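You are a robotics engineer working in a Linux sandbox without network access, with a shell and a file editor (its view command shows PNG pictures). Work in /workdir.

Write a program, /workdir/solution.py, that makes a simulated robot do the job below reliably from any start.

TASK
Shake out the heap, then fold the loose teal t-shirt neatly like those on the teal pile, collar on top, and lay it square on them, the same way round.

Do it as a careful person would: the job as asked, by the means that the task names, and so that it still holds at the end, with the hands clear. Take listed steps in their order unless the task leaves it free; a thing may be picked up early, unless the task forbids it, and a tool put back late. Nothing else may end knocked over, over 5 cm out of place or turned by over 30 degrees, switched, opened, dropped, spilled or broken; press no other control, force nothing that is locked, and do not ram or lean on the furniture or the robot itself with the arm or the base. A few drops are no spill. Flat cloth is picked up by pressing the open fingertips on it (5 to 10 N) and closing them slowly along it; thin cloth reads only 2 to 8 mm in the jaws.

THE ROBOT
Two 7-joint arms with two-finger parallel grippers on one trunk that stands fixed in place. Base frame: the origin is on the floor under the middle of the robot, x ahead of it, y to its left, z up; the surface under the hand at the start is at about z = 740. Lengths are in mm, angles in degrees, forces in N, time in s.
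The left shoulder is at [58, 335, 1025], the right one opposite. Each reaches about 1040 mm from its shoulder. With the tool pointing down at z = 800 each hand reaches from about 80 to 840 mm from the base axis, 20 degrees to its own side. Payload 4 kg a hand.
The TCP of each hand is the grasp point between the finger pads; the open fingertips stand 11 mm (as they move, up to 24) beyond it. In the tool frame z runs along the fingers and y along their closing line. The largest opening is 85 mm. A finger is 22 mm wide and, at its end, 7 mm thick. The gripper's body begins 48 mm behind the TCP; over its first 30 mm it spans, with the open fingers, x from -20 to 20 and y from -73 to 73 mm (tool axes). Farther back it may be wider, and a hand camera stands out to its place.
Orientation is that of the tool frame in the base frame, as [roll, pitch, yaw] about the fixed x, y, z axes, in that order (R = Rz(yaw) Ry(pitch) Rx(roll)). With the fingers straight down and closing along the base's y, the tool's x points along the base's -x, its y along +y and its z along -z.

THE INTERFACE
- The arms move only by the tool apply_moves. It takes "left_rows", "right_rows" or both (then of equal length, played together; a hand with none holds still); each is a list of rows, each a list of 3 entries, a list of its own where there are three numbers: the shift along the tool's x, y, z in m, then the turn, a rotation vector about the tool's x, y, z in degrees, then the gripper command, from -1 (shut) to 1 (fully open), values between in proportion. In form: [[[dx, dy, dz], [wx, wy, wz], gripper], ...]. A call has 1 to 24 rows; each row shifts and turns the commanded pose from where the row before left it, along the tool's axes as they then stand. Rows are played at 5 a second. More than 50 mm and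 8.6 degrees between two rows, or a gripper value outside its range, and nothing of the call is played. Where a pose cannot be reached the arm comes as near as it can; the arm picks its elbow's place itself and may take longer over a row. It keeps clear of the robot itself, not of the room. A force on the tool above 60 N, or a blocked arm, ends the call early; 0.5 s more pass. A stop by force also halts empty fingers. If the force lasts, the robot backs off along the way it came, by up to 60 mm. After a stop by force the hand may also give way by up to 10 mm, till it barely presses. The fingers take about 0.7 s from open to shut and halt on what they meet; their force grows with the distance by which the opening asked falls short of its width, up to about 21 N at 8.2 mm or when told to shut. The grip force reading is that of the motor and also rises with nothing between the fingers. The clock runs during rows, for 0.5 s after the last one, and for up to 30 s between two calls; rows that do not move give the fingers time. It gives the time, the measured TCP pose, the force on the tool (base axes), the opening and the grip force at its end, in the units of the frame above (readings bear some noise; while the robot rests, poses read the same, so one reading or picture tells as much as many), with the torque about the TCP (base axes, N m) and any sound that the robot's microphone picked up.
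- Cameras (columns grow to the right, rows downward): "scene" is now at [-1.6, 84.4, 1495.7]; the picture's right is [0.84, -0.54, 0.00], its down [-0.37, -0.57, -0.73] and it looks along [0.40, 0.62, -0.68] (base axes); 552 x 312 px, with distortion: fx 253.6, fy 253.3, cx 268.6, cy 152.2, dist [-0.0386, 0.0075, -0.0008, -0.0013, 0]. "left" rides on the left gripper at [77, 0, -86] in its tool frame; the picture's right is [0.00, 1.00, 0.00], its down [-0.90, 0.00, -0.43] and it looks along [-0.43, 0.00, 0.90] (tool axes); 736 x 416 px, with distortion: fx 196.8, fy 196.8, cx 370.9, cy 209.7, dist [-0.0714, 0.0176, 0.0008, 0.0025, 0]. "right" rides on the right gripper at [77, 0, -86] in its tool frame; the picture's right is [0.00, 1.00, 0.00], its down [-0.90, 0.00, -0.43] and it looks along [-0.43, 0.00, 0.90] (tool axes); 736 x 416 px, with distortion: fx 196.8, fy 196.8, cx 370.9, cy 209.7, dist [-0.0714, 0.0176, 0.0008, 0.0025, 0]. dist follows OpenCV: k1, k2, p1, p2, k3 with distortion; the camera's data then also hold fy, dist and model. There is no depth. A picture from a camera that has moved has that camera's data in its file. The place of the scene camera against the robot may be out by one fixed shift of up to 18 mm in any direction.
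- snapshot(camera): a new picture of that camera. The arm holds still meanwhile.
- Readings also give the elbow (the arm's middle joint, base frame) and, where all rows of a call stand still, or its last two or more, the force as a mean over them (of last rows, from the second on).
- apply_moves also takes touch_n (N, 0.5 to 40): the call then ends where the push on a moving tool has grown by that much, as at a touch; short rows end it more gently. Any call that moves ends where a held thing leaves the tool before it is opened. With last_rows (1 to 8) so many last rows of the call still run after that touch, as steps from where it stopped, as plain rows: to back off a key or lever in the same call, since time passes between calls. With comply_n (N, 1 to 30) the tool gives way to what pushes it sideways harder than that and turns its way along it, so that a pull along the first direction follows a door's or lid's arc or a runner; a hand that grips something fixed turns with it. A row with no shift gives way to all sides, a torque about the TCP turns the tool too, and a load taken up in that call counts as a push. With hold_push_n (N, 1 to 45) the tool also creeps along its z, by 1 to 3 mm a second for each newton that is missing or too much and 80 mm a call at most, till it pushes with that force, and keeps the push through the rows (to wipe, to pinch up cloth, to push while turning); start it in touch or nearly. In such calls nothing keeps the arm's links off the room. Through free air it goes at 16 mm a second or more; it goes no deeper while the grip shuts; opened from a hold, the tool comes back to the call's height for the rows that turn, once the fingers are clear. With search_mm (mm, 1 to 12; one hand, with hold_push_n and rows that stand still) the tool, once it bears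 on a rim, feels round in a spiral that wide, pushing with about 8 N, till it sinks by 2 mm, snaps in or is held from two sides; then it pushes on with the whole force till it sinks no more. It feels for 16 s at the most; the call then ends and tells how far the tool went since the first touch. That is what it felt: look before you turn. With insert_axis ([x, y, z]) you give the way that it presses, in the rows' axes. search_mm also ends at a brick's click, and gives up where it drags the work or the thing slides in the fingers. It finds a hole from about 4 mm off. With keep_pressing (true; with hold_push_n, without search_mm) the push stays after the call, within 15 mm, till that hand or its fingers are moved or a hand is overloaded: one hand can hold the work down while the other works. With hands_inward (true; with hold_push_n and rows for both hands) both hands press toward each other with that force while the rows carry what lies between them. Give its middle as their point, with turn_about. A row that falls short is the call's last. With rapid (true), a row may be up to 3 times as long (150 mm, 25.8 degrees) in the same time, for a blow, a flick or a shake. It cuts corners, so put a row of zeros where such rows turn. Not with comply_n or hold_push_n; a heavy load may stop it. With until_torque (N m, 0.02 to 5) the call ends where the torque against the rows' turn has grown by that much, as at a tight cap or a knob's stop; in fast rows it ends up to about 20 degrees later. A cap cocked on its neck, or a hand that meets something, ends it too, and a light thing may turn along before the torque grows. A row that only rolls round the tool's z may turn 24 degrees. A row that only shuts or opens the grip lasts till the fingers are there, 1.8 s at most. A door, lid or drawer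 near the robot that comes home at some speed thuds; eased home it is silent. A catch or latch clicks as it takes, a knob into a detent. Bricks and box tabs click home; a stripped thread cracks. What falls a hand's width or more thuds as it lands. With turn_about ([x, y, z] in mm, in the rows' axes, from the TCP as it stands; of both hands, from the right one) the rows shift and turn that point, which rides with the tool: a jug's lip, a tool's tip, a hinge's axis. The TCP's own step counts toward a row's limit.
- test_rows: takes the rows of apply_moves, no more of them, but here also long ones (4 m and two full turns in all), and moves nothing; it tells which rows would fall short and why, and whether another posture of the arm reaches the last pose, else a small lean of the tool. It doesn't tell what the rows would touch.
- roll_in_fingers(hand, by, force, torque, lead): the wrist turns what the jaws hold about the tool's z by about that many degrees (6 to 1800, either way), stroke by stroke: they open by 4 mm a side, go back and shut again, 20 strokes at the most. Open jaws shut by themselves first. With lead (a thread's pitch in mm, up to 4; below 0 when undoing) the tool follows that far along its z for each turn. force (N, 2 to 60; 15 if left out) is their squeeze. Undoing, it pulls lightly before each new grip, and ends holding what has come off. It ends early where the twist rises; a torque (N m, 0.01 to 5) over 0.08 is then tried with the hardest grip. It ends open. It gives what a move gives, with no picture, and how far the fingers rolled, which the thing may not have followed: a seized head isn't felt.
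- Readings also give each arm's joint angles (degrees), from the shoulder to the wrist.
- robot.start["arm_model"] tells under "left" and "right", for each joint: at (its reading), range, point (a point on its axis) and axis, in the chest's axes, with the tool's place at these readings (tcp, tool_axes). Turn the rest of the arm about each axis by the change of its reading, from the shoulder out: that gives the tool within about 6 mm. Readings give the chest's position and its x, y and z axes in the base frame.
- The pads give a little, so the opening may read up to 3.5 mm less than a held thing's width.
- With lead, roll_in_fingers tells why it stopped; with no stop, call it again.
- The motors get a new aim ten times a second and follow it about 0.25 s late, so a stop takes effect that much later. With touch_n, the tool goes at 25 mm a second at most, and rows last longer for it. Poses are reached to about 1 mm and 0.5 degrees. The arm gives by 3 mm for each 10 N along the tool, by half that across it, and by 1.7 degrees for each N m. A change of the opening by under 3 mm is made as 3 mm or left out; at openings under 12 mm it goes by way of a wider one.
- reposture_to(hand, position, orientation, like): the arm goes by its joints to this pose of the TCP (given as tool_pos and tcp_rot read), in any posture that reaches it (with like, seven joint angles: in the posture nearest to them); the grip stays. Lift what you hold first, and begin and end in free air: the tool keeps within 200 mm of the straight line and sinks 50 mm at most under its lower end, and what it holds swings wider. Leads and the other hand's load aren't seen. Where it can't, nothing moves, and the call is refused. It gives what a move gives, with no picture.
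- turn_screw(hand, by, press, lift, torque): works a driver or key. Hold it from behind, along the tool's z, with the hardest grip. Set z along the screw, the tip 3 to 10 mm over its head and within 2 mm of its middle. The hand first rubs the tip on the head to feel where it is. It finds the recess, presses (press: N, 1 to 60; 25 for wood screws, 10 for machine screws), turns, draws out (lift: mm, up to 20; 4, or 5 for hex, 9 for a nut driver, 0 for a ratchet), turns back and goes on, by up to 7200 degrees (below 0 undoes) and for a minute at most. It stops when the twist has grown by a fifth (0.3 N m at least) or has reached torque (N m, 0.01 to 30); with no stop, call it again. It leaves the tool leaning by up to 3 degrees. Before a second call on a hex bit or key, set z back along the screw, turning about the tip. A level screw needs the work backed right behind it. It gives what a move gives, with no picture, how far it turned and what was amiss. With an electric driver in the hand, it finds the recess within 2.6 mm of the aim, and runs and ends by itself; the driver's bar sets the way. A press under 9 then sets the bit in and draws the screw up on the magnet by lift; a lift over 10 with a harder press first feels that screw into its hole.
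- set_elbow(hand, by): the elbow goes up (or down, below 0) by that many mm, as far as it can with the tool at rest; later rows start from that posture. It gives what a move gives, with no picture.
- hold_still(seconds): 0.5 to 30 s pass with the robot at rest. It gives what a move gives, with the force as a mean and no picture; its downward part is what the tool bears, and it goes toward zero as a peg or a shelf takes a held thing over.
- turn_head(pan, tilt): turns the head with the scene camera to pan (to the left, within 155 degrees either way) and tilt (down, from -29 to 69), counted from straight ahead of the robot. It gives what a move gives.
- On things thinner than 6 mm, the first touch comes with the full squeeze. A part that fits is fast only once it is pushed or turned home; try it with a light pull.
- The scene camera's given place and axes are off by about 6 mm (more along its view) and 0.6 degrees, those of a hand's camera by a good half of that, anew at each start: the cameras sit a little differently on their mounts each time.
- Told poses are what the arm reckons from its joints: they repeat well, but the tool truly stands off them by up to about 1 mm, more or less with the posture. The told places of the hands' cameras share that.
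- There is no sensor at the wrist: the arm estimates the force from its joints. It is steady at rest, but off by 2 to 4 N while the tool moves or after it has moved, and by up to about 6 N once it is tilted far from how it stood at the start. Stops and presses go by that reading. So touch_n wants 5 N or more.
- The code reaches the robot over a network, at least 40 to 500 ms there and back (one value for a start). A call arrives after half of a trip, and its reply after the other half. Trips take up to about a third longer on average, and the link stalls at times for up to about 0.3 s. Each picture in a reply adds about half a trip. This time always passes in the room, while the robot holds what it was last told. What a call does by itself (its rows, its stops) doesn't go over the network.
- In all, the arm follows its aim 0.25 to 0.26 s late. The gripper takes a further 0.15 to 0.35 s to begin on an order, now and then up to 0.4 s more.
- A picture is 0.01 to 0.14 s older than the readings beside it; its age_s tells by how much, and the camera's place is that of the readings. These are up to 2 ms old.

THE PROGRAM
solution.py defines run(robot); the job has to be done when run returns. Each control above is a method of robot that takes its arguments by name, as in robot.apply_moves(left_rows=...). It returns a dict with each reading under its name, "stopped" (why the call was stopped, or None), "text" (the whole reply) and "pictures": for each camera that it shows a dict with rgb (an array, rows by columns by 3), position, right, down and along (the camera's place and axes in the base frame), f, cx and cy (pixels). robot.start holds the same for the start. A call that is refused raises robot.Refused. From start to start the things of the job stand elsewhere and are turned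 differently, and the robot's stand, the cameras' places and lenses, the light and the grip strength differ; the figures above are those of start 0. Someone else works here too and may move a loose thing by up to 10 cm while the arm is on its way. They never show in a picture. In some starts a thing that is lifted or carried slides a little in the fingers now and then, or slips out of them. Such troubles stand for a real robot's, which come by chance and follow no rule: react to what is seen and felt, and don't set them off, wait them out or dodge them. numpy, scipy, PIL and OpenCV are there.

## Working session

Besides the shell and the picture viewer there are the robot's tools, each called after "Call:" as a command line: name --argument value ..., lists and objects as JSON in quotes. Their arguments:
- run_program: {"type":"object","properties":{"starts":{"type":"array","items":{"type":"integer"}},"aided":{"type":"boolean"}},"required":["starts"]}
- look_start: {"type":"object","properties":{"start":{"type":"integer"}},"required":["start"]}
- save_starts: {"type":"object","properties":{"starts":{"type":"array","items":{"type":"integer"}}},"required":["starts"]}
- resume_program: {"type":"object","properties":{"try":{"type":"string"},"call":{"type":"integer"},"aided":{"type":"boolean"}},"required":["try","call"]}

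Start 0 reads:
time: 0.0
left_tool_pos: [467.6, 609.5, 1081.4]
left_tcp_rot: [180.0, 0.0, 180.0]
left_wrist_force: [0.0, 0.0, 0.0]
left_torque: [0.0, 0.0, 0.0]
left_grip_width: 85.2
left_grasp_force: 0.1
left_joint angles: [-17.3, 26.5, 30.0, 68.0, -12.9, 88.7, -135.1]
left_elbow: [240.1, 392.9, 1399.8]
right_tool_pos: [375.8, 23.9, 1092.6]
right_tcp_rot: [179.9, 0.0, -180.0]
right_wrist_force: [0.0, 0.0, 0.0]
right_torque: [0.0, 0.0, 0.0]
right_grip_width: 85.2
right_grasp_force: 0.1
right_joint angles: [47.6, 22.3, -0.7, 69.9, 0.3, 87.7, 131.7]
right_elbow: [172.1, -215.9, 1414.1]
chest position: [-0.2, 0.0, 1024.8]
chest axes: [[1.0, 0.0, 0.0], [0.0, 1.0, 0.0], [0.0, 0.0, 1.0]]
head pan, tilt: [57.2, 42.9]
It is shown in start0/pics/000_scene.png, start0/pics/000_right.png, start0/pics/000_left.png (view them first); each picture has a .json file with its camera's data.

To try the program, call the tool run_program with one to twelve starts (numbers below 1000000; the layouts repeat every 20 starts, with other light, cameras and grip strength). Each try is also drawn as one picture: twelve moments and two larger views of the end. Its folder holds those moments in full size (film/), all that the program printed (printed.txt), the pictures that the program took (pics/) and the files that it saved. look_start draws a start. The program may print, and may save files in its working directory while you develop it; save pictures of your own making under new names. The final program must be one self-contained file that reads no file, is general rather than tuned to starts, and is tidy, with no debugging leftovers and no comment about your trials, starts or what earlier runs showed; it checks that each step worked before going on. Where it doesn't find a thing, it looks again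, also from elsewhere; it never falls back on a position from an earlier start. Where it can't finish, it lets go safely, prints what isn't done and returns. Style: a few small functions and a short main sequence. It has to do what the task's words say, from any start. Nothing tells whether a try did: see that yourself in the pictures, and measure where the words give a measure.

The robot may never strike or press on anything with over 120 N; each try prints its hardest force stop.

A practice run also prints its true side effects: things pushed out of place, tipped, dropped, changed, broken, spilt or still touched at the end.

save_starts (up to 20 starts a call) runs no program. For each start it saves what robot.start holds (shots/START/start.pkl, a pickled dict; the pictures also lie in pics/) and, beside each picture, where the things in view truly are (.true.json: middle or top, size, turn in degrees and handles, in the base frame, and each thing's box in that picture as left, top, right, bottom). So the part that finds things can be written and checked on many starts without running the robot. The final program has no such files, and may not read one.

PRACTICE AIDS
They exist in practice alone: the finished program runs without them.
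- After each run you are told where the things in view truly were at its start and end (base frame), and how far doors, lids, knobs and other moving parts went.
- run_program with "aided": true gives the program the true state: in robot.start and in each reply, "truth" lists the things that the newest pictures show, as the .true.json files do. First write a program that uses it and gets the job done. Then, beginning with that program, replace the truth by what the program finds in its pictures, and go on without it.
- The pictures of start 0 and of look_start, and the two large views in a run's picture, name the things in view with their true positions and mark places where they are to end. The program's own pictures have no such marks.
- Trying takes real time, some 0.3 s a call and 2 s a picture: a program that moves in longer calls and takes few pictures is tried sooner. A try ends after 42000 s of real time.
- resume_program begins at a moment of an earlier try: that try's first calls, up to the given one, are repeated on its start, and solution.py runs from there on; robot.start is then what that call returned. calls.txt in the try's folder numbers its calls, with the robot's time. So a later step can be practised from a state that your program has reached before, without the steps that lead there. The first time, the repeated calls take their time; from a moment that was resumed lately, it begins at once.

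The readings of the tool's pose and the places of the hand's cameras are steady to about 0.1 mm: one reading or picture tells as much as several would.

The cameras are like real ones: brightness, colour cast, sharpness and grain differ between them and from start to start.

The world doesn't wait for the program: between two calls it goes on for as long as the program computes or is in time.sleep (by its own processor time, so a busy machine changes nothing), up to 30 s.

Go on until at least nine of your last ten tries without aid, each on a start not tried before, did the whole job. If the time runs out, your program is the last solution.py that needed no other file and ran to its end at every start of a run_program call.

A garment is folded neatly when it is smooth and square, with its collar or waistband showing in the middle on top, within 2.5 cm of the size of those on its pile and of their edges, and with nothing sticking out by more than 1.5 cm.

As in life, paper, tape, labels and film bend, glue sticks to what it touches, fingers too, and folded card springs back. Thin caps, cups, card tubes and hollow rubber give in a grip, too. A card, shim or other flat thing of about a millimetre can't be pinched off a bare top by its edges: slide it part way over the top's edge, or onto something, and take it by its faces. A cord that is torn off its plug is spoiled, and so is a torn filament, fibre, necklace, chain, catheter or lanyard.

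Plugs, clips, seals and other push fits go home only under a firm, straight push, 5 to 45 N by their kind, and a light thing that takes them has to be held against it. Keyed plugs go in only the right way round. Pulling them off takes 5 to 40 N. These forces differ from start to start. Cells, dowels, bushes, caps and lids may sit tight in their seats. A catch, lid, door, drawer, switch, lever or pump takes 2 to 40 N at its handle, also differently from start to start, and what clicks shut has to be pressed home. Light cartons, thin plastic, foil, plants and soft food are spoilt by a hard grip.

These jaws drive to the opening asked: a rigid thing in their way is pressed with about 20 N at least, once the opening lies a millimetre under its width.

```bash
cd /workdir; ls -laR . | head -50; cat start0/pics/*.json; nproc; free -g; python3 -V; pip list 2>/dev/null
```

```text
.:
total 16
drwxr-xr-x  4 agent agent 4096 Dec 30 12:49 .
drwxr-xr-x 22 root  root  4096 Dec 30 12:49 ..
drwxr-xr-x  2 agent agent 4096 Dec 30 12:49 pics
drwxr-xr-x  3 agent agent 4096 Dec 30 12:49 start0

./pics:
total 8
drwxr-xr-x 2 agent agent 4096 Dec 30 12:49 .
drwxr-xr-x 4 agent agent 4096 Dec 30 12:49 ..

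./start0:
total 12
drwxr-xr-x 3 agent agent 4096 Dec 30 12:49 .
drwxr-xr-x 4 agent agent 4096 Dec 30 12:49 ..
drwxr-xr-x 2 agent agent 4096 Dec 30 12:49 pics

./start0/pics:
total 992
drwxr-xr-x 2 agent agent   4096 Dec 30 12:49 .
drwxr-xr-x 3 agent agent   4096 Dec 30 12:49 ..
-rw-r--r-- 1 agent agent    267 Jan  1  1970 000_left.json
-rw-r--r-- 1 agent agent 333403 Jan  1  1970 000_left.png
-rw-r--r-- 1 agent agent    270 Jan  1  1970 000_right.json
-rw-r--r-- 1 agent agent 417792 Jan  1  1970 000_right.png
-rw-r--r-- 1 agent agent    273 Jan  1  1970 000_scene.json
-rw-r--r-- 1 agent agent 241292 Jan  1  1970 000_scene.png
{"position": [390.7, 608.7, 1166.6], "right": [0.0, 1.0, -0.0004], "down": [0.903, 0.0002, 0.4296], "along": [0.4296, -0.0003, -0.903], "f": 196.8, "cx": 370.9, "cy": 209.7, "fy": 196.8, "dist": [-0.0714, 0.0176, 0.0008, 0.0025, 0], "model": "radial", "age_s": 0.044}{"position": [297.4, 23.6, 1178.6], "right": [0.0001, 1.0, 0.0014], "down": [0.9026, -0.0007, 0.4303], "along": [0.4303, 0.0012, -0.9026], "f": 196.8, "cx": 370.9, "cy": 209.7, "fy": 196.8, "dist": [-0.0714, 0.0176, 0.0008, 0.0025, 0], "model": "radial", "age_s": 0.017}{"position": [-1.6, 84.4, 1495.7], "right": [0.8405, -0.5418, 0.0], "down": [-0.3685, -0.5717, -0.733], "along": [0.3971, 0.6161, -0.6802], "f": 253.6, "cx": 268.6, "cy": 152.2, "fy": 253.3, "dist": [-0.0386, 0.0075, -0.0008, -0.0013, 0], "model": "radial", "age_s": 0.023}2
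               total        used        free      shared  buff/cache   available
Mem:               3           0           3           0           0           3
Swap:              0           0           0
Python 3.13.15
```

View /workdir/start0/pics/000_scene.png

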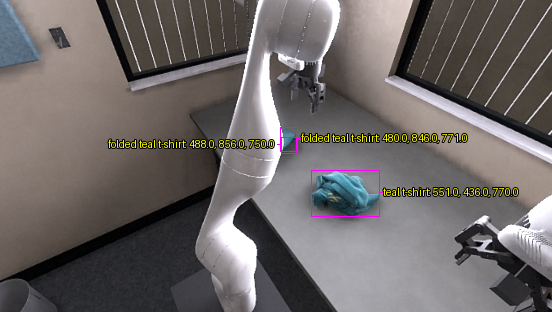

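View /workdir/start0/pics/000_right.png

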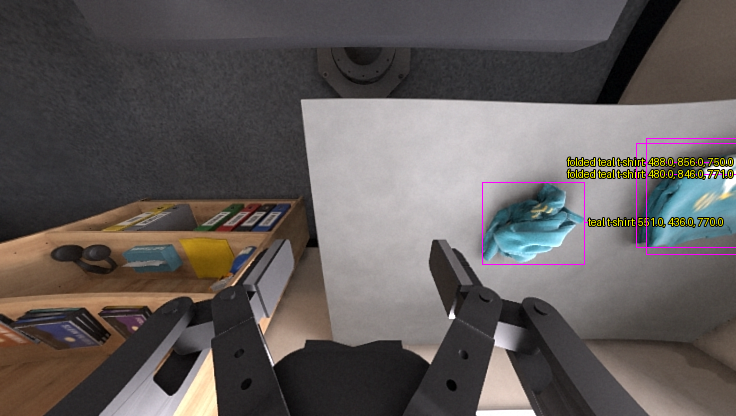

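View /workdir/start0/pics/000_left.png

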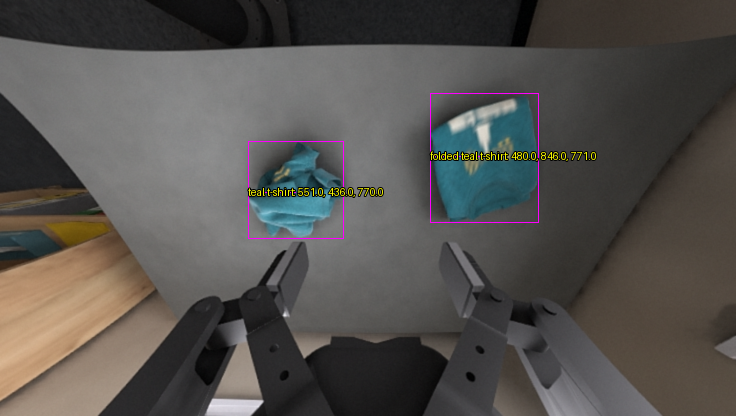

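Call:
save_starts --starts '[0,1,2,3,4,5,6,7,8,9,10,11,12,13,14,15,16,17,18,19]'

```text
shots/0: start.pkl, pics/000_scene.true.json, pics/000_right.true.json, pics/000_left.true.json
shots/1: start.pkl, pics/000_scene.true.json, pics/000_right.true.json, pics/000_left.true.json
shots/2: start.pkl, pics/000_scene.true.json, pics/000_right.true.json, pics/000_left.true.json
shots/3: start.pkl, pics/000_scene.true.json, pics/000_right.true.json, pics/000_left.true.json
shots/4: start.pkl, pics/000_scene.true.json, pics/000_right.true.json, pics/000_left.true.json
shots/5: start.pkl, pics/000_scene.true.json, pics/000_right.true.json, pics/000_left.true.json
shots/6: start.pkl, pics/000_scene.true.json, pics/000_right.true.json, pics/000_left.true.json
shots/7: start.pkl, pics/000_scene.true.json, pics/000_right.true.json, pics/000_left.true.json
shots/8: start.pkl, pics/000_scene.true.json, pics/000_right.true.json, pics/000_left.true.json
shots/9: start.pkl, pics/000_scene.true.json, pics/000_right.true.json, pics/000_left.true.json
shots/10: start.pkl, pics/000_scene.true.json, pics/000_right.true.json, pics/000_left.true.json
shots/11: start.pkl, pics/000_scene.true.json, pics/000_right.true.json, pics/000_left.true.json
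shots/12: start.pkl, pics/000_scene.true.json, pics/000_right.true.json, pics/000_left.true.json
shots/13: start.pkl, pics/000_scene.true.json, pics/000_right.true.json, pics/000_left.true.json
shots/14: start.pkl, pics/000_scene.true.json, pics/000_right.true.json, pics/000_left.true.json
shots/15: start.pkl, pics/000_scene.true.json, pics/000_right.true.json, pics/000_left.true.json
shots/16: start.pkl, pics/000_scene.true.json, pics/000_right.true.json, pics/000_left.true.json
shots/17: start.pkl, pics/000_scene.true.json, pics/000_right.true.json, pics/000_left.true.json
shots/18: start.pkl, pics/000_scene.true.json, pics/000_right.true.json, pics/000_left.true.json
shots/19: start.pkl, pics/000_scene.true.json, pics/000_right.true.json, pics/000_left.true.json
```

Call:
look_start --start 1

```text
time: 0.0
left_tool_pos: [491.5, 569.3, 1021.4]
left_tcp_rot: [-180.0, 0.0, 180.0]
left_wrist_force: [0.0, 0.0, 0.0]
left_torque: [0.0, 0.0, 0.0]
left_grip_width: 85.1
left_grasp_force: 0.0
left_joint angles: [-6.5, 28.9, 37.6, 77.6, -17.5, 79.3, -136.1]
left_elbow: [265.0, 360.1, 1390.9]
right_tool_pos: [375.8, 17.5, 1003.0]
right_tcp_rot: [-180.0, 0.0, 180.0]
right_wrist_force: [0.0, 0.0, 0.0]
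right_torque: [0.0, 0.0, 0.0]
right_grip_width: 85.1
right_grasp_force: 0.0
right_joint angles: [47.1, 23.9, -0.7, 84.0, 0.3, 72.1, 132.2]
right_elbow: [179.9, -209.0, 1408.9]
chest position: [0.1, -0.1, 1024.8]
chest axes: [[1.0, 0.0, 0.0], [0.0, 1.0, 0.0], [0.0, 0.0, 1.0]]
head pan, tilt: [49.7, 54.9]
pictures: runs/002_start1/pics/000_scene.png, runs/002_start1/pics/000_right.png, runs/002_start1/pics/000_left.png
```

```bash
cd /workdir; ls . shots/0 shots/0/pics; cat shots/0/pics/*.true.json; python3 -c "
import pickle
d=pickle.load(open('shots/0/start.pkl','rb'))
for k,v in d.items():
    if k=='pictures':
        for c,p in v.items(): print(c,{a:(b if a!='rgb' else b.shape) for a,b in p.items()})
    else: print(k,repr(v))
"; python3 -c "
import numpy,scipy,cv2,PIL;print(numpy.__version__,scipy.__version__,cv2.__version__,PIL.__version__)"; python3 -c "help('modules')" 2>/dev/null | head -90; which gcc g++ cc clang
```

```text
.:
pics
runs
shots
start0

shots/0:
pics
start.pkl

shots/0/pics:
000_left.json
000_left.png
000_left.true.json
000_right.json
000_right.png
000_right.true.json
000_scene.json
000_scene.png
000_scene.true.json
{"time_s": 0.0, "things": [{"name": "teal t-shirt", "centre": [551.0, 436.0, 770.0], "corners": [[435.0, 453.0, 746.0], [569.0, 338.0, 749.0], [660.0, 358.0, 754.0], [543.0, 542.0, 752.0]], "top_z": 828.0, "own_corners": [[631.0, 429.0, 742.0], [557.0, 466.0, 745.0], [549.0, 522.0, 741.0], [621.0, 358.0, 741.0]], "lies_open": 0.17, "neck": [451.0, 444.0, 749.0], "box": [248, 141, 343, 238]}, {"name": "folded teal t-shirt", "centre": [480.0, 846.0, 771.0], "size": [215.0, 244.0, 21.0], "yaw": -68.0, "tilt": 0, "foot_top_z": [761.0, 781.0], "box": [430, 93, 538, 222]}, {"name": "folded teal t-shirt", "centre": [488.0, 856.0, 750.0], "size":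 [215.0, 244.0, 21.0], "yaw": -71.0, "tilt": 0, "foot_top_z": [738.0, 762.0]}]}{"time_s": 0.0, "things": [{"name": "teal t-shirt", "centre": [551.0, 436.0, 770.0], "corners": [[435.0, 453.0, 746.0], [569.0, 338.0, 749.0], [660.0, 358.0, 754.0], [543.0, 542.0, 752.0]], "top_z": 828.0, "own_corners": [[631.0, 429.0, 742.0], [557.0, 466.0, 745.0], [549.0, 522.0, 741.0], [621.0, 358.0, 741.0]], "lies_open": 0.17, "neck": [451.0, 444.0, 749.0], "box": [482, 182, 584, 264]}, {"name": "folded teal t-shirt", "centre": [480.0, 846.0, 771.0], "size": [215.0, 244.0, 21.0], "yaw": -68.0, "tilt": 0, "foot_top_z": [761.0, 781.0], "box": [646, 138, 845, 254]}, {"name": "folded teal t-shirt", "centre": [488.0, 856.0, 750.0], "size": [215.0, 244.0, 21.0], "yaw": -71.0, "tilt": 0, "foot_top_z": [738.0, 762.0], "box": [636, 143, 804, 247]}]}{"time_s": 0.0, "things": [{"name": "teal t-shirt", "centre": [551.0, 436.0, 770.0], "corners": [[435.0, 453.0, 746.0], [569.0, 338.0, 749.0], [660.0, 358.0, 754.0], [543.0, 542.0, 752.0]], "top_z": 828.0, "own_corners": [[631.0, 429.0, 742.0], [557.0, 466.0, 745.0], [549.0, 522.0, 741.0], [621.0, 358.0, 741.0]], "lies_open": 0.17, "neck": [451.0, 444.0, 749.0], "box": [311, 170, 379, 216]}, {"name": "folded teal t-shirt", "centre": [480.0, 846.0, 771.0], "size": [215.0, 244.0, 21.0], "yaw": -68.0, "tilt": 0, "foot_top_z": [761.0, 781.0], "box": [280, 127, 297, 151]}, {"name": "folded teal t-shirt", "centre": [488.0, 856.0, 750.0], "size": [215.0, 244.0, 21.0], "yaw": -71.0, "tilt": 0, "foot_top_z": [738.0, 762.0], "box": [281, 137, 296, 153]}]}stopped None
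text 'time: 0.0\nleft_tool_pos: [467.6, 609.5, 1081.4]\nleft_tcp_rot: [180.0, 0.0, 180.0]\nleft_wrist_force: [0.0, 0.0, 0.0]\nleft_torque: [0.0, 0.0, 0.0]\nleft_grip_width: 85.2\nleft_grasp_force: 0.1\nleft_joint angles: [-17.3, 26.5, 30.0, 68.0, -12.9, 88.7, -135.1]\nleft_elbow: [240.1, 392.9, 1399.8]\nright_tool_pos: [375.8, 23.9, 1092.6]\nright_tcp_rot: [179.9, 0.0, -180.0]\nright_wrist_force: [0.0, 0.0, 0.0]\nright_torque: [0.0, 0.0, 0.0]\nright_grip_width: 85.2\nright_grasp_force: 0.1\nright_joint angles: [47.6, 22.3, -0.7, 69.9, 0.3, 87.7, 131.7]\nright_elbow: [172.1, -215.9, 1414.1]\nchest position: [-0.2, 0.0, 1024.8]\nchest axes: [[1.0, 0.0, 0.0], [0.0, 1.0, 0.0], [0.0, 0.0, 1.0]]\nhead pan, tilt: [57.2, 42.9]'
time 0.0
left_tool_pos [467.6, 609.5, 1081.4]
left_tcp_rot [180.0, 0.0, 180.0]
left_wrist_force [0.0, 0.0, 0.0]
left_torque [0.0, 0.0, 0.0]
left_grip_width 85.2
left_grasp_force 0.1
left_joint angles [-17.3, 26.5, 30.0, 68.0, -12.9, 88.7, -135.1]
left_elbow [240.1, 392.9, 1399.8]
right_tool_pos [375.8, 23.9, 1092.6]
right_tcp_rot [179.9, 0.0, -180.0]
right_wrist_force [0.0, 0.0, 0.0]
right_torque [0.0, 0.0, 0.0]
right_grip_width 85.2
right_grasp_force 0.1
right_joint angles [47.6, 22.3, -0.7, 69.9, 0.3, 87.7, 131.7]
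right_elbow [172.1, -215.9, 1414.1]
chest position [-0.2, 0.0, 1024.8]
chest axes [[1.0, 0.0, 0.0], [0.0, 1.0, 0.0], [0.0, 0.0, 1.0]]
head pan, tilt [57.2, 42.9]
scene {'position': array([  -1.6,   84.4, 1495.7]), 'right': array([ 0.8405, -0.5418,  0.    ]), 'down': array([-0.3685, -0.5717, -0.733 ]), 'along': array([ 0.3971,  0.6161, -0.6802]), 'f': 253.6, 'cx': 268.6, 'cy': 152.2, 'fy': 253.3, 'dist': array([-0.0386,  0.0075, -0.0008, -0.0013,  0.    ]), 'model': 'radial', 'age_s': 0.023, 'rgb': (312, 552, 3)}
right {'position': array([ 297.4,   23.6, 1178.6]), 'right': array([1.0e-04, 1.0e+00, 1.4e-03]), 'down': array([ 9.026e-01, -7.000e-04,  4.303e-01]), 'along': array([ 0.4303,  0.0012, -0.9026]), 'f': 196.8, 'cx': 370.9, 'cy': 209.7, 'fy': 196.8, 'dist': array([-0.0714,  0.0176,  0.0008,  0.0025,  0.    ]), 'model': 'radial', 'age_s': 0.017, 'rgb': (416, 736, 3)}
left {'position': array([ 390.7,  608.7, 1166.6]), 'right': array([ 0.e+00,  1.e+00, -4.e-04]), 'down': array([9.030e-01, 2.000e-04, 4.296e-01]), 'along': array([ 4.296e-01, -3.000e-04, -9.030e-01]), 'f': 196.8, 'cx': 370.9, 'cy': 209.7, 'fy': 196.8, 'dist': array([-0.0714,  0.0176,  0.0008,  0.0025,  0.    ]), 'model': 'radial', 'age_s': 0.044, 'rgb': (416, 736, 3)}
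arm_model {'left': {'at': [-17.28, 26.53, 29.96, 68.01, -12.92, 88.65, -135.13], 'range': [[-175.0, 175.0], [-126.0, 126.0], [-175.0, 175.0], [2.0, 145.0], [-175.0, 175.0], [-117.0, 117.0], [-175.0, 175.0]], 'point': [[60.0, 330.0, -128.4], [58.4, 335.1, 0.0], [146.3, 369.1, 188.2], [240.4, 392.6, 375.0], [392.4, 535.2, 368.6], [467.6, 609.8, 366.1], [467.7, 609.6, 198.6]], 'axis': [[0.0, 0.0, -1.0], [-0.297, 0.9549, 0.0], [0.4266, 0.1327, 0.8947], [-0.684, 0.6946, 0.2231], [0.7085, 0.7053, -0.0239], [-0.7055, 0.7087, -0.0004], [0.0, -0.0006, -1.0]], 'slides': [False, False, False, False, False, False, False], 'tcp': [467.7, 609.5, 56.6], 'tool_axes': [[-1.0, 0.0, 0.0], [0.0, 1.0, -0.0006], [0.0, -0.0006, -1.0]]}, 'right': {'at': [47.63, 22.32, -0.75, 69.86, 0.27, 87.75, 131.67], 'range': [[-175.0, 175.0], [-126.0, 126.0], [-175.0, 175.0], [2.0, 145.0], [-175.0, 175.0], [-117.0, 117.0], [-175.0, 175.0]], 'point': [[60.0, -330.0, -128.4], [64.0, -333.6, 0.0], [122.5, -278.9, 194.6], [171.6, -215.6, 389.3], [305.4, -55.8, 381.4], [375.6, 23.4, 377.3], [375.6, 23.7, 209.9]], 'axis': [[0.0, 0.0, 1.0], [-0.7388, 0.674, 0.0], [-0.256, -0.2806, -0.925], [-0.7468, 0.665, 0.005], [-0.6644, -0.7464, 0.038], [-0.747, 0.6649, 0.0003], [-0.0006, -0.0011, 1.0]], 'slides': [False, False, False, False, False, False, False], 'tcp': [375.7, 23.9, 67.8], 'tool_axes': [[-1.0, 0.0001, -0.0006], [0.0001, 1.0, 0.0011], [0.0006, 0.0011, -1.0]]}}
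2.3.5 1.16.1 4.12.0 12.3.0

Please wait a moment while I gather a list of all available modules...

OpenGL              _stat               fcntl               readline
PIL                 _statistics         filecmp             reprlib
__future__          _string             fileinput           resource
__hello__           _strptime           fnmatch             rlcompleter
__phello__          _struct             fractions           robot_link
_abc                _suggestions        fsspec              runpy
_aix_support        _symtable           ftplib              sched
_android_support    _sysconfig          functools           scipy
_apple_support      _sysconfigdata__linux_x86_64-linux-gnu gc                  secrets
_ast                _testbuffer         genericpath         select
_asyncio            _testcapi           getopt              selectors
_bisect             _testclinic         getpass             shelve
_blake2             _testclinic_limited gettext             shlex
_bz2                _testexternalinspection glfw                shutil
_codecs             _testimportmultiple glob                signal
_codecs_cn          _testinternalcapi   graphlib            site
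_codecs_hk          _testlimitedcapi    grp                 smtplib
_codecs_iso2022     _testmultiphase     gzip                socket
_codecs_jp          _testsinglephase    hashlib             socketserver
_codecs_kr          _thread             heapq               sqlite3
_codecs_tw          _threading_local    hmac                sre_compile
_collections        _tokenize           html                sre_constants
_collections_abc    _tracemalloc        http                sre_parse
_colorize           _typing             idlelib             ssl
_compat_pickle      _uuid               imaplib             stat
_compression        _warnings           importlib           statistics
_contextvars        _weakref            importlib_resources string
_csv                _weakrefset         inspect             stringprep
_ctypes             _xxtestfuzz         io                  struct
_ctypes_test        _zoneinfo           ipaddress           subprocess
_curses             abc                 itertools           symtable
_curses_panel       absl                json                sys
_datetime           antigravity         keyword             sysconfig
_dbm                argparse            linecache           syslog
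_decimal            array               locale              tabnanny
_elementtree        ast                 logging             tarfile
_functools          asyncio             lzma                tempfile
_gdbm               atexit              mailbox             termios
_hashlib            base64              marshal             test
_heapq              bdb                 math                textwrap
_imp                binascii            mimetypes           this
_interpchannels     bisect              mmap                threading
_interpqueues       builtins            modulefinder        time
_interpreters       bz2                 mujoco              timeit
_io                 cProfile            multiprocessing     tkinter
_ios_support        calendar            netrc               token
_json               cmath               ntpath              tokenize
_locale             cmd                 nturl2path          tomllib
_lsprof             code                numbers             trace
_lzma               codecs              numpy               traceback
_markupbase         codeop              opcode              tracemalloc
_md5                collections         operator            tty
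_multibytecodec     colorsys            optparse            turtle
_multiprocessing    compileall          os                  turtledemo
_opcode             concurrent          pathlib             types
_opcode_metadata    configparser        pdb                 typing
_operator           contextlib          pickle              typing_extensions
_osx_support        contextvars         pickletools         unicodedata
_pickle             copy                pkgutil             unittest
_posixshmem         copyreg             platform            urllib
_posixsubprocess    csv                 plistlib            uuid
_py_abc             ctypes              poplib              venv
_pydatetime         curses              posix               warnings
_pydecimal          cv2                 posixpath           wave
_pyio               dataclasses         pprint              weakref
_pylong             datetime            profile             webbrowser
_pyrepl             dbm                 pstats              wsgiref
_queue              decimal             pty                 xml
_random             difflib             pwd                 xmlrpc
_sha1               dis                 py_compile          xxlimited
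_sha2               doctest             pyclbr              xxlimited_35
_sha3               email               pydoc               xxsubtype
_signal             encodings           pydoc_data          zipapp
_sitebuiltins       ensurepip           pyexpat             zipfile
_socket             enum                queue               zipimport
_sqlite3            errno               quopri              zipp
_sre                etils               random              zlib
_ssl                faulthandler        re                  zoneinfo

Enter any module name to get more help.  Or, type "modules spam" to search
for modules whose name or summary contain the string "spam".
which: no gcc in (/usr/local/sbin:/usr/local/bin:/usr/sbin:/usr/bin:/sbin:/bin)
which: no g++ in (/usr/local/sbin:/usr/local/bin:/usr/sbin:/usr/bin:/sbin:/bin)
which: no cc in (/usr/local/sbin:/usr/local/bin:/usr/sbin:/usr/bin:/sbin:/bin)
which: no clang in (/usr/local/sbin:/usr/local/bin:/usr/sbin:/usr/bin:/sbin:/bin)
```

```bash
cd /workdir; mkdir -p dev; cat > dev/ov.py <<'E'
import pickle, json, numpy as np, cv2
for s in range(20):
    d=pickle.load(open(f'shots/{s}/start.pkl','rb'))
    th={}
    for c in ['scene','left','right']:
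        for t in json.load(open(f'shots/{s}/pics/000_{c}.true.json'))['things']:
            th[(t['name'],tuple(t['centre']))]=t
    print(s,d['left_tool_pos'],d['right_tool_pos'],d['head pan, tilt'],d['chest position'])
    for k,t in th.items():
        print('    ',t['name'],t['centre'],t.get('size'),t.get('yaw'),t.get('foot_top_z'),t.get('top_z'),t.get('lies_open'))
for g in range(4):
    rows=[]
    for s in range(g*5,g*5+5):
        d=pickle.load(open(f'shots/{s}/start.pkl','rb'))
        ims=[cv2.resize(d['pictures'][c]['rgb'],(552,312)) for c in ['scene','right','left']]
        r=np.hstack(ims).copy(); cv2.putText(r,str(s),(5,25),0,1,(255,255,0),2)
        rows.append(r)
    cv2.imwrite(f'dev/ov{g}.jpg',np.vstack(rows)[:,:,::-1])
E
python3 dev/ov.py
```

```text
0 [467.6, 609.5, 1081.4] [375.8, 23.9, 1092.6] [57.2, 42.9] [-0.2, 0.0, 1024.8]
     teal t-shirt [551.0, 436.0, 770.0] None None None 828.0 0.17
     folded teal t-shirt [480.0, 846.0, 771.0] [215.0, 244.0, 21.0] -68.0 [761.0, 781.0] None None
     folded teal t-shirt [488.0, 856.0, 750.0] [215.0, 244.0, 21.0] -71.0 [738.0, 762.0] None None
1 [491.5, 569.3, 1021.4] [375.8, 17.5, 1003.0] [49.7, 54.9] [0.1, -0.1, 1024.8]
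     teal t-shirt [540.0, 439.0, 770.0] None None None 828.0 0.17
     folded teal t-shirt [453.0, 820.0, 771.0] [215.0, 244.0, 21.0] -106.0 [761.0, 781.0] None None
     folded teal t-shirt [462.0, 819.0, 750.0] [215.0, 244.0, 21.0] -108.0 [738.0, 762.0] None None
2 [314.7, 485.4, 1093.4] [372.4, 50.5, 1059.8] [40.6, 52.8] [-0.1, -0.1, 1024.8]
     teal t-shirt [542.0, 441.0, 770.0] None None None 828.0 0.17
3 [457.5, 597.6, 1048.4] [376.6, 3.4, 1106.5] [35.8, 48.9] [0.0, -0.1, 1024.9]
     teal t-shirt [545.0, 428.0, 770.0] None None None 828.0 0.18
     folded teal t-shirt [464.0, 852.0, 771.0] [215.0, 244.0, 21.0] -73.0 [761.0, 781.0] None None
     folded teal t-shirt [474.0, 865.0, 750.0] [215.0, 244.0, 21.0] -76.0 [738.0, 762.0] None None
4 [496.7, 522.6, 1044.0] [375.6, 17.3, 1033.9] [29.5, 50.1] [-0.1, 0.1, 1024.6]
     teal t-shirt [547.0, 429.0, 770.0] None None None 828.0 0.17
     folded teal t-shirt [475.0, 861.0, 771.0] [215.0, 244.0, 21.0] -101.0 [761.0, 781.0] None None
5 [433.7, 516.2, 1112.0] [376.2, 5.2, 1060.0] [35.2, 42.5] [-0.0, 0.0, 1024.6]
     teal t-shirt [544.0, 454.0, 772.0] None None None 834.0 0.18
     folded teal t-shirt [467.0, 722.0, 771.0] [215.0, 244.0, 21.0] -69.0 [761.0, 781.0] None None
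     folded teal t-shirt [476.0, 734.0, 750.0] [215.0, 244.0, 21.0] -72.0 [738.0, 762.0] None None
6 [421.5, 530.4, 1110.1] [376.2, 7.0, 1080.0] [34.1, 47.9] [-0.2, 0.1, 1024.7]
     teal t-shirt [545.0, 442.0, 770.0] None None None 828.0 0.17
     folded teal t-shirt [479.0, 759.0, 771.0] [215.0, 244.0, 21.0] -69.0 [761.0, 781.0] None None
     folded teal t-shirt [487.0, 770.0, 750.0] [215.0, 244.0, 21.0] -71.0 [738.0, 762.0] None None
7 [368.6, 514.4, 1005.6] [452.0, 84.4, 1031.9] [54.0, 49.8] [0.0, 0.1, 1024.8]
     teal t-shirt [563.0, 430.0, 772.0] None None None 834.0 0.18
     folded teal t-shirt [507.0, 743.0, 771.0] [215.0, 244.0, 21.0] -61.0 [761.0, 781.0] None None
     folded teal t-shirt [513.0, 752.0, 750.0] [215.0, 244.0, 21.0] -64.0 [738.0, 762.0] None None
8 [480.1, 530.2, 1074.2] [373.3, 47.3, 981.5] [28.3, 48.4] [-0.2, 0.1, 1024.7]
     teal t-shirt [545.0, 454.0, 772.0] None None None 834.0 0.18
     folded teal t-shirt [503.0, 830.0, 771.0] [215.0, 244.0, 21.0] -116.0 [761.0, 781.0] None None
     folded teal t-shirt [513.0, 834.0, 750.0] [215.0, 244.0, 21.0] -118.0 [738.0, 762.0] None None
9 [424.8, 460.9, 1111.1] [372.3, 53.2, 1026.6] [34.8, 48.1] [0.1, -0.1, 1024.8]
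     teal t-shirt [532.0, 421.0, 772.0] None None None 834.0 0.18
10 [351.7, 545.4, 1027.5] [372.9, 52.4, 1045.0] [40.9, 44.4] [0.1, -0.1, 1024.8]
     teal t-shirt [535.0, 419.0, 772.0] None None None 834.0 0.18
     folded teal t-shirt [444.0, 856.0, 771.0] [215.0, 244.0, 21.0] -99.0 [761.0, 781.0] None None
     folded teal t-shirt [454.0, 852.0, 750.0] [215.0, 244.0, 21.0] -102.0 [738.0, 762.0] None None
11 [294.3, 456.7, 1052.5] [374.3, 37.2, 1005.5] [31.2, 48.7] [-0.1, -0.1, 1024.9]
     teal t-shirt [546.0, 454.0, 772.0] None None None 834.0 0.18
12 [526.7, 545.5, 1032.5] [375.9, 4.3, 1083.4] [41.1, 46.3] [0.1, -0.1, 1024.8]
     teal t-shirt [535.0, 451.0, 772.0] None None None 834.0 0.18
     folded teal t-shirt [421.0, 824.0, 771.0] [215.0, 244.0, 21.0] -91.0 [761.0, 781.0] None None
     folded teal t-shirt [430.0, 826.0, 750.0] [215.0, 244.0, 21.0] -94.0 [738.0, 762.0] None None
13 [392.4, 489.2, 1105.7] [376.1, 12.7, 1072.4] [28.9, 51.0] [0.0, 0.0, 1024.8]
     teal t-shirt [563.0, 440.0, 772.0] None None None 834.0 0.18
14 [484.8, 575.7, 1041.1] [368.8, 73.4, 1014.5] [34.1, 48.1] [-0.1, -0.1, 1024.5]
     teal t-shirt [544.0, 416.0, 772.0] None None None 834.0 0.18
     folded teal t-shirt [507.0, 717.0, 771.0] [215.0, 244.0, 21.0] -58.0 [761.0, 781.0] None None
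     folded teal t-shirt [513.0, 726.0, 750.0] [215.0, 244.0, 21.0] -60.0 [738.0, 762.0] None None
15 [414.2, 546.4, 1111.7] [371.8, 60.8, 1083.4] [42.4, 37.0] [0.0, -0.3, 1024.9]
     teal t-shirt [527.0, 441.0, 772.0] None None None 834.0 0.18
     folded teal t-shirt [463.0, 717.0, 771.0] [215.0, 244.0, 21.0] -90.0 [761.0, 781.0] None None
     folded teal t-shirt [472.0, 721.0, 750.0] [215.0, 244.0, 21.0] -92.0 [738.0, 762.0] None None
16 [304.3, 450.0, 1075.7] [375.0, 22.4, 1110.8] [32.2, 48.4] [-0.1, -0.1, 1024.7]
     teal t-shirt [526.0, 439.0, 772.0] None None None 834.0 0.18
17 [484.3, 575.1, 1021.9] [370.7, 56.9, 1003.3] [36.1, 47.8] [0.0, 0.1, 1024.8]
     teal t-shirt [563.0, 429.0, 772.0] None None None 834.0 0.18
     folded teal t-shirt [452.0, 721.0, 771.0] [215.0, 244.0, 21.0] -93.0 [761.0, 781.0] None None
     folded teal t-shirt [461.0, 722.0, 750.0] [215.0, 244.0, 21.0] -95.0 [738.0, 762.0] None None
18 [449.4, 603.2, 1033.7] [372.8, 50.4, 1071.7] [46.8, 46.0] [-0.0, 0.1, 1024.7]
     teal t-shirt [526.0, 439.0, 772.0] None None None 834.0 0.18
     folded teal t-shirt [513.0, 870.0, 771.0] [215.0, 244.0, 21.0] -63.0 [761.0, 781.0] None None
     folded teal t-shirt [520.0, 879.0, 750.0] [215.0, 244.0, 21.0] -66.0 [738.0, 762.0] None None
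19 [484.5, 571.9, 1026.0] [371.3, 59.3, 1071.3] [45.3, 56.9] [-0.0, 0.0, 1024.9]
     teal t-shirt [542.0, 441.0, 770.0] None None None 828.0 0.17
     folded teal t-shirt [444.0, 737.0, 771.0] [215.0, 244.0, 21.0] -93.0 [761.0, 781.0] None None
     folded teal t-shirt [453.0, 738.0, 750.0] [215.0, 244.0, 21.0] -95.0 [738.0, 762.0] None None
```

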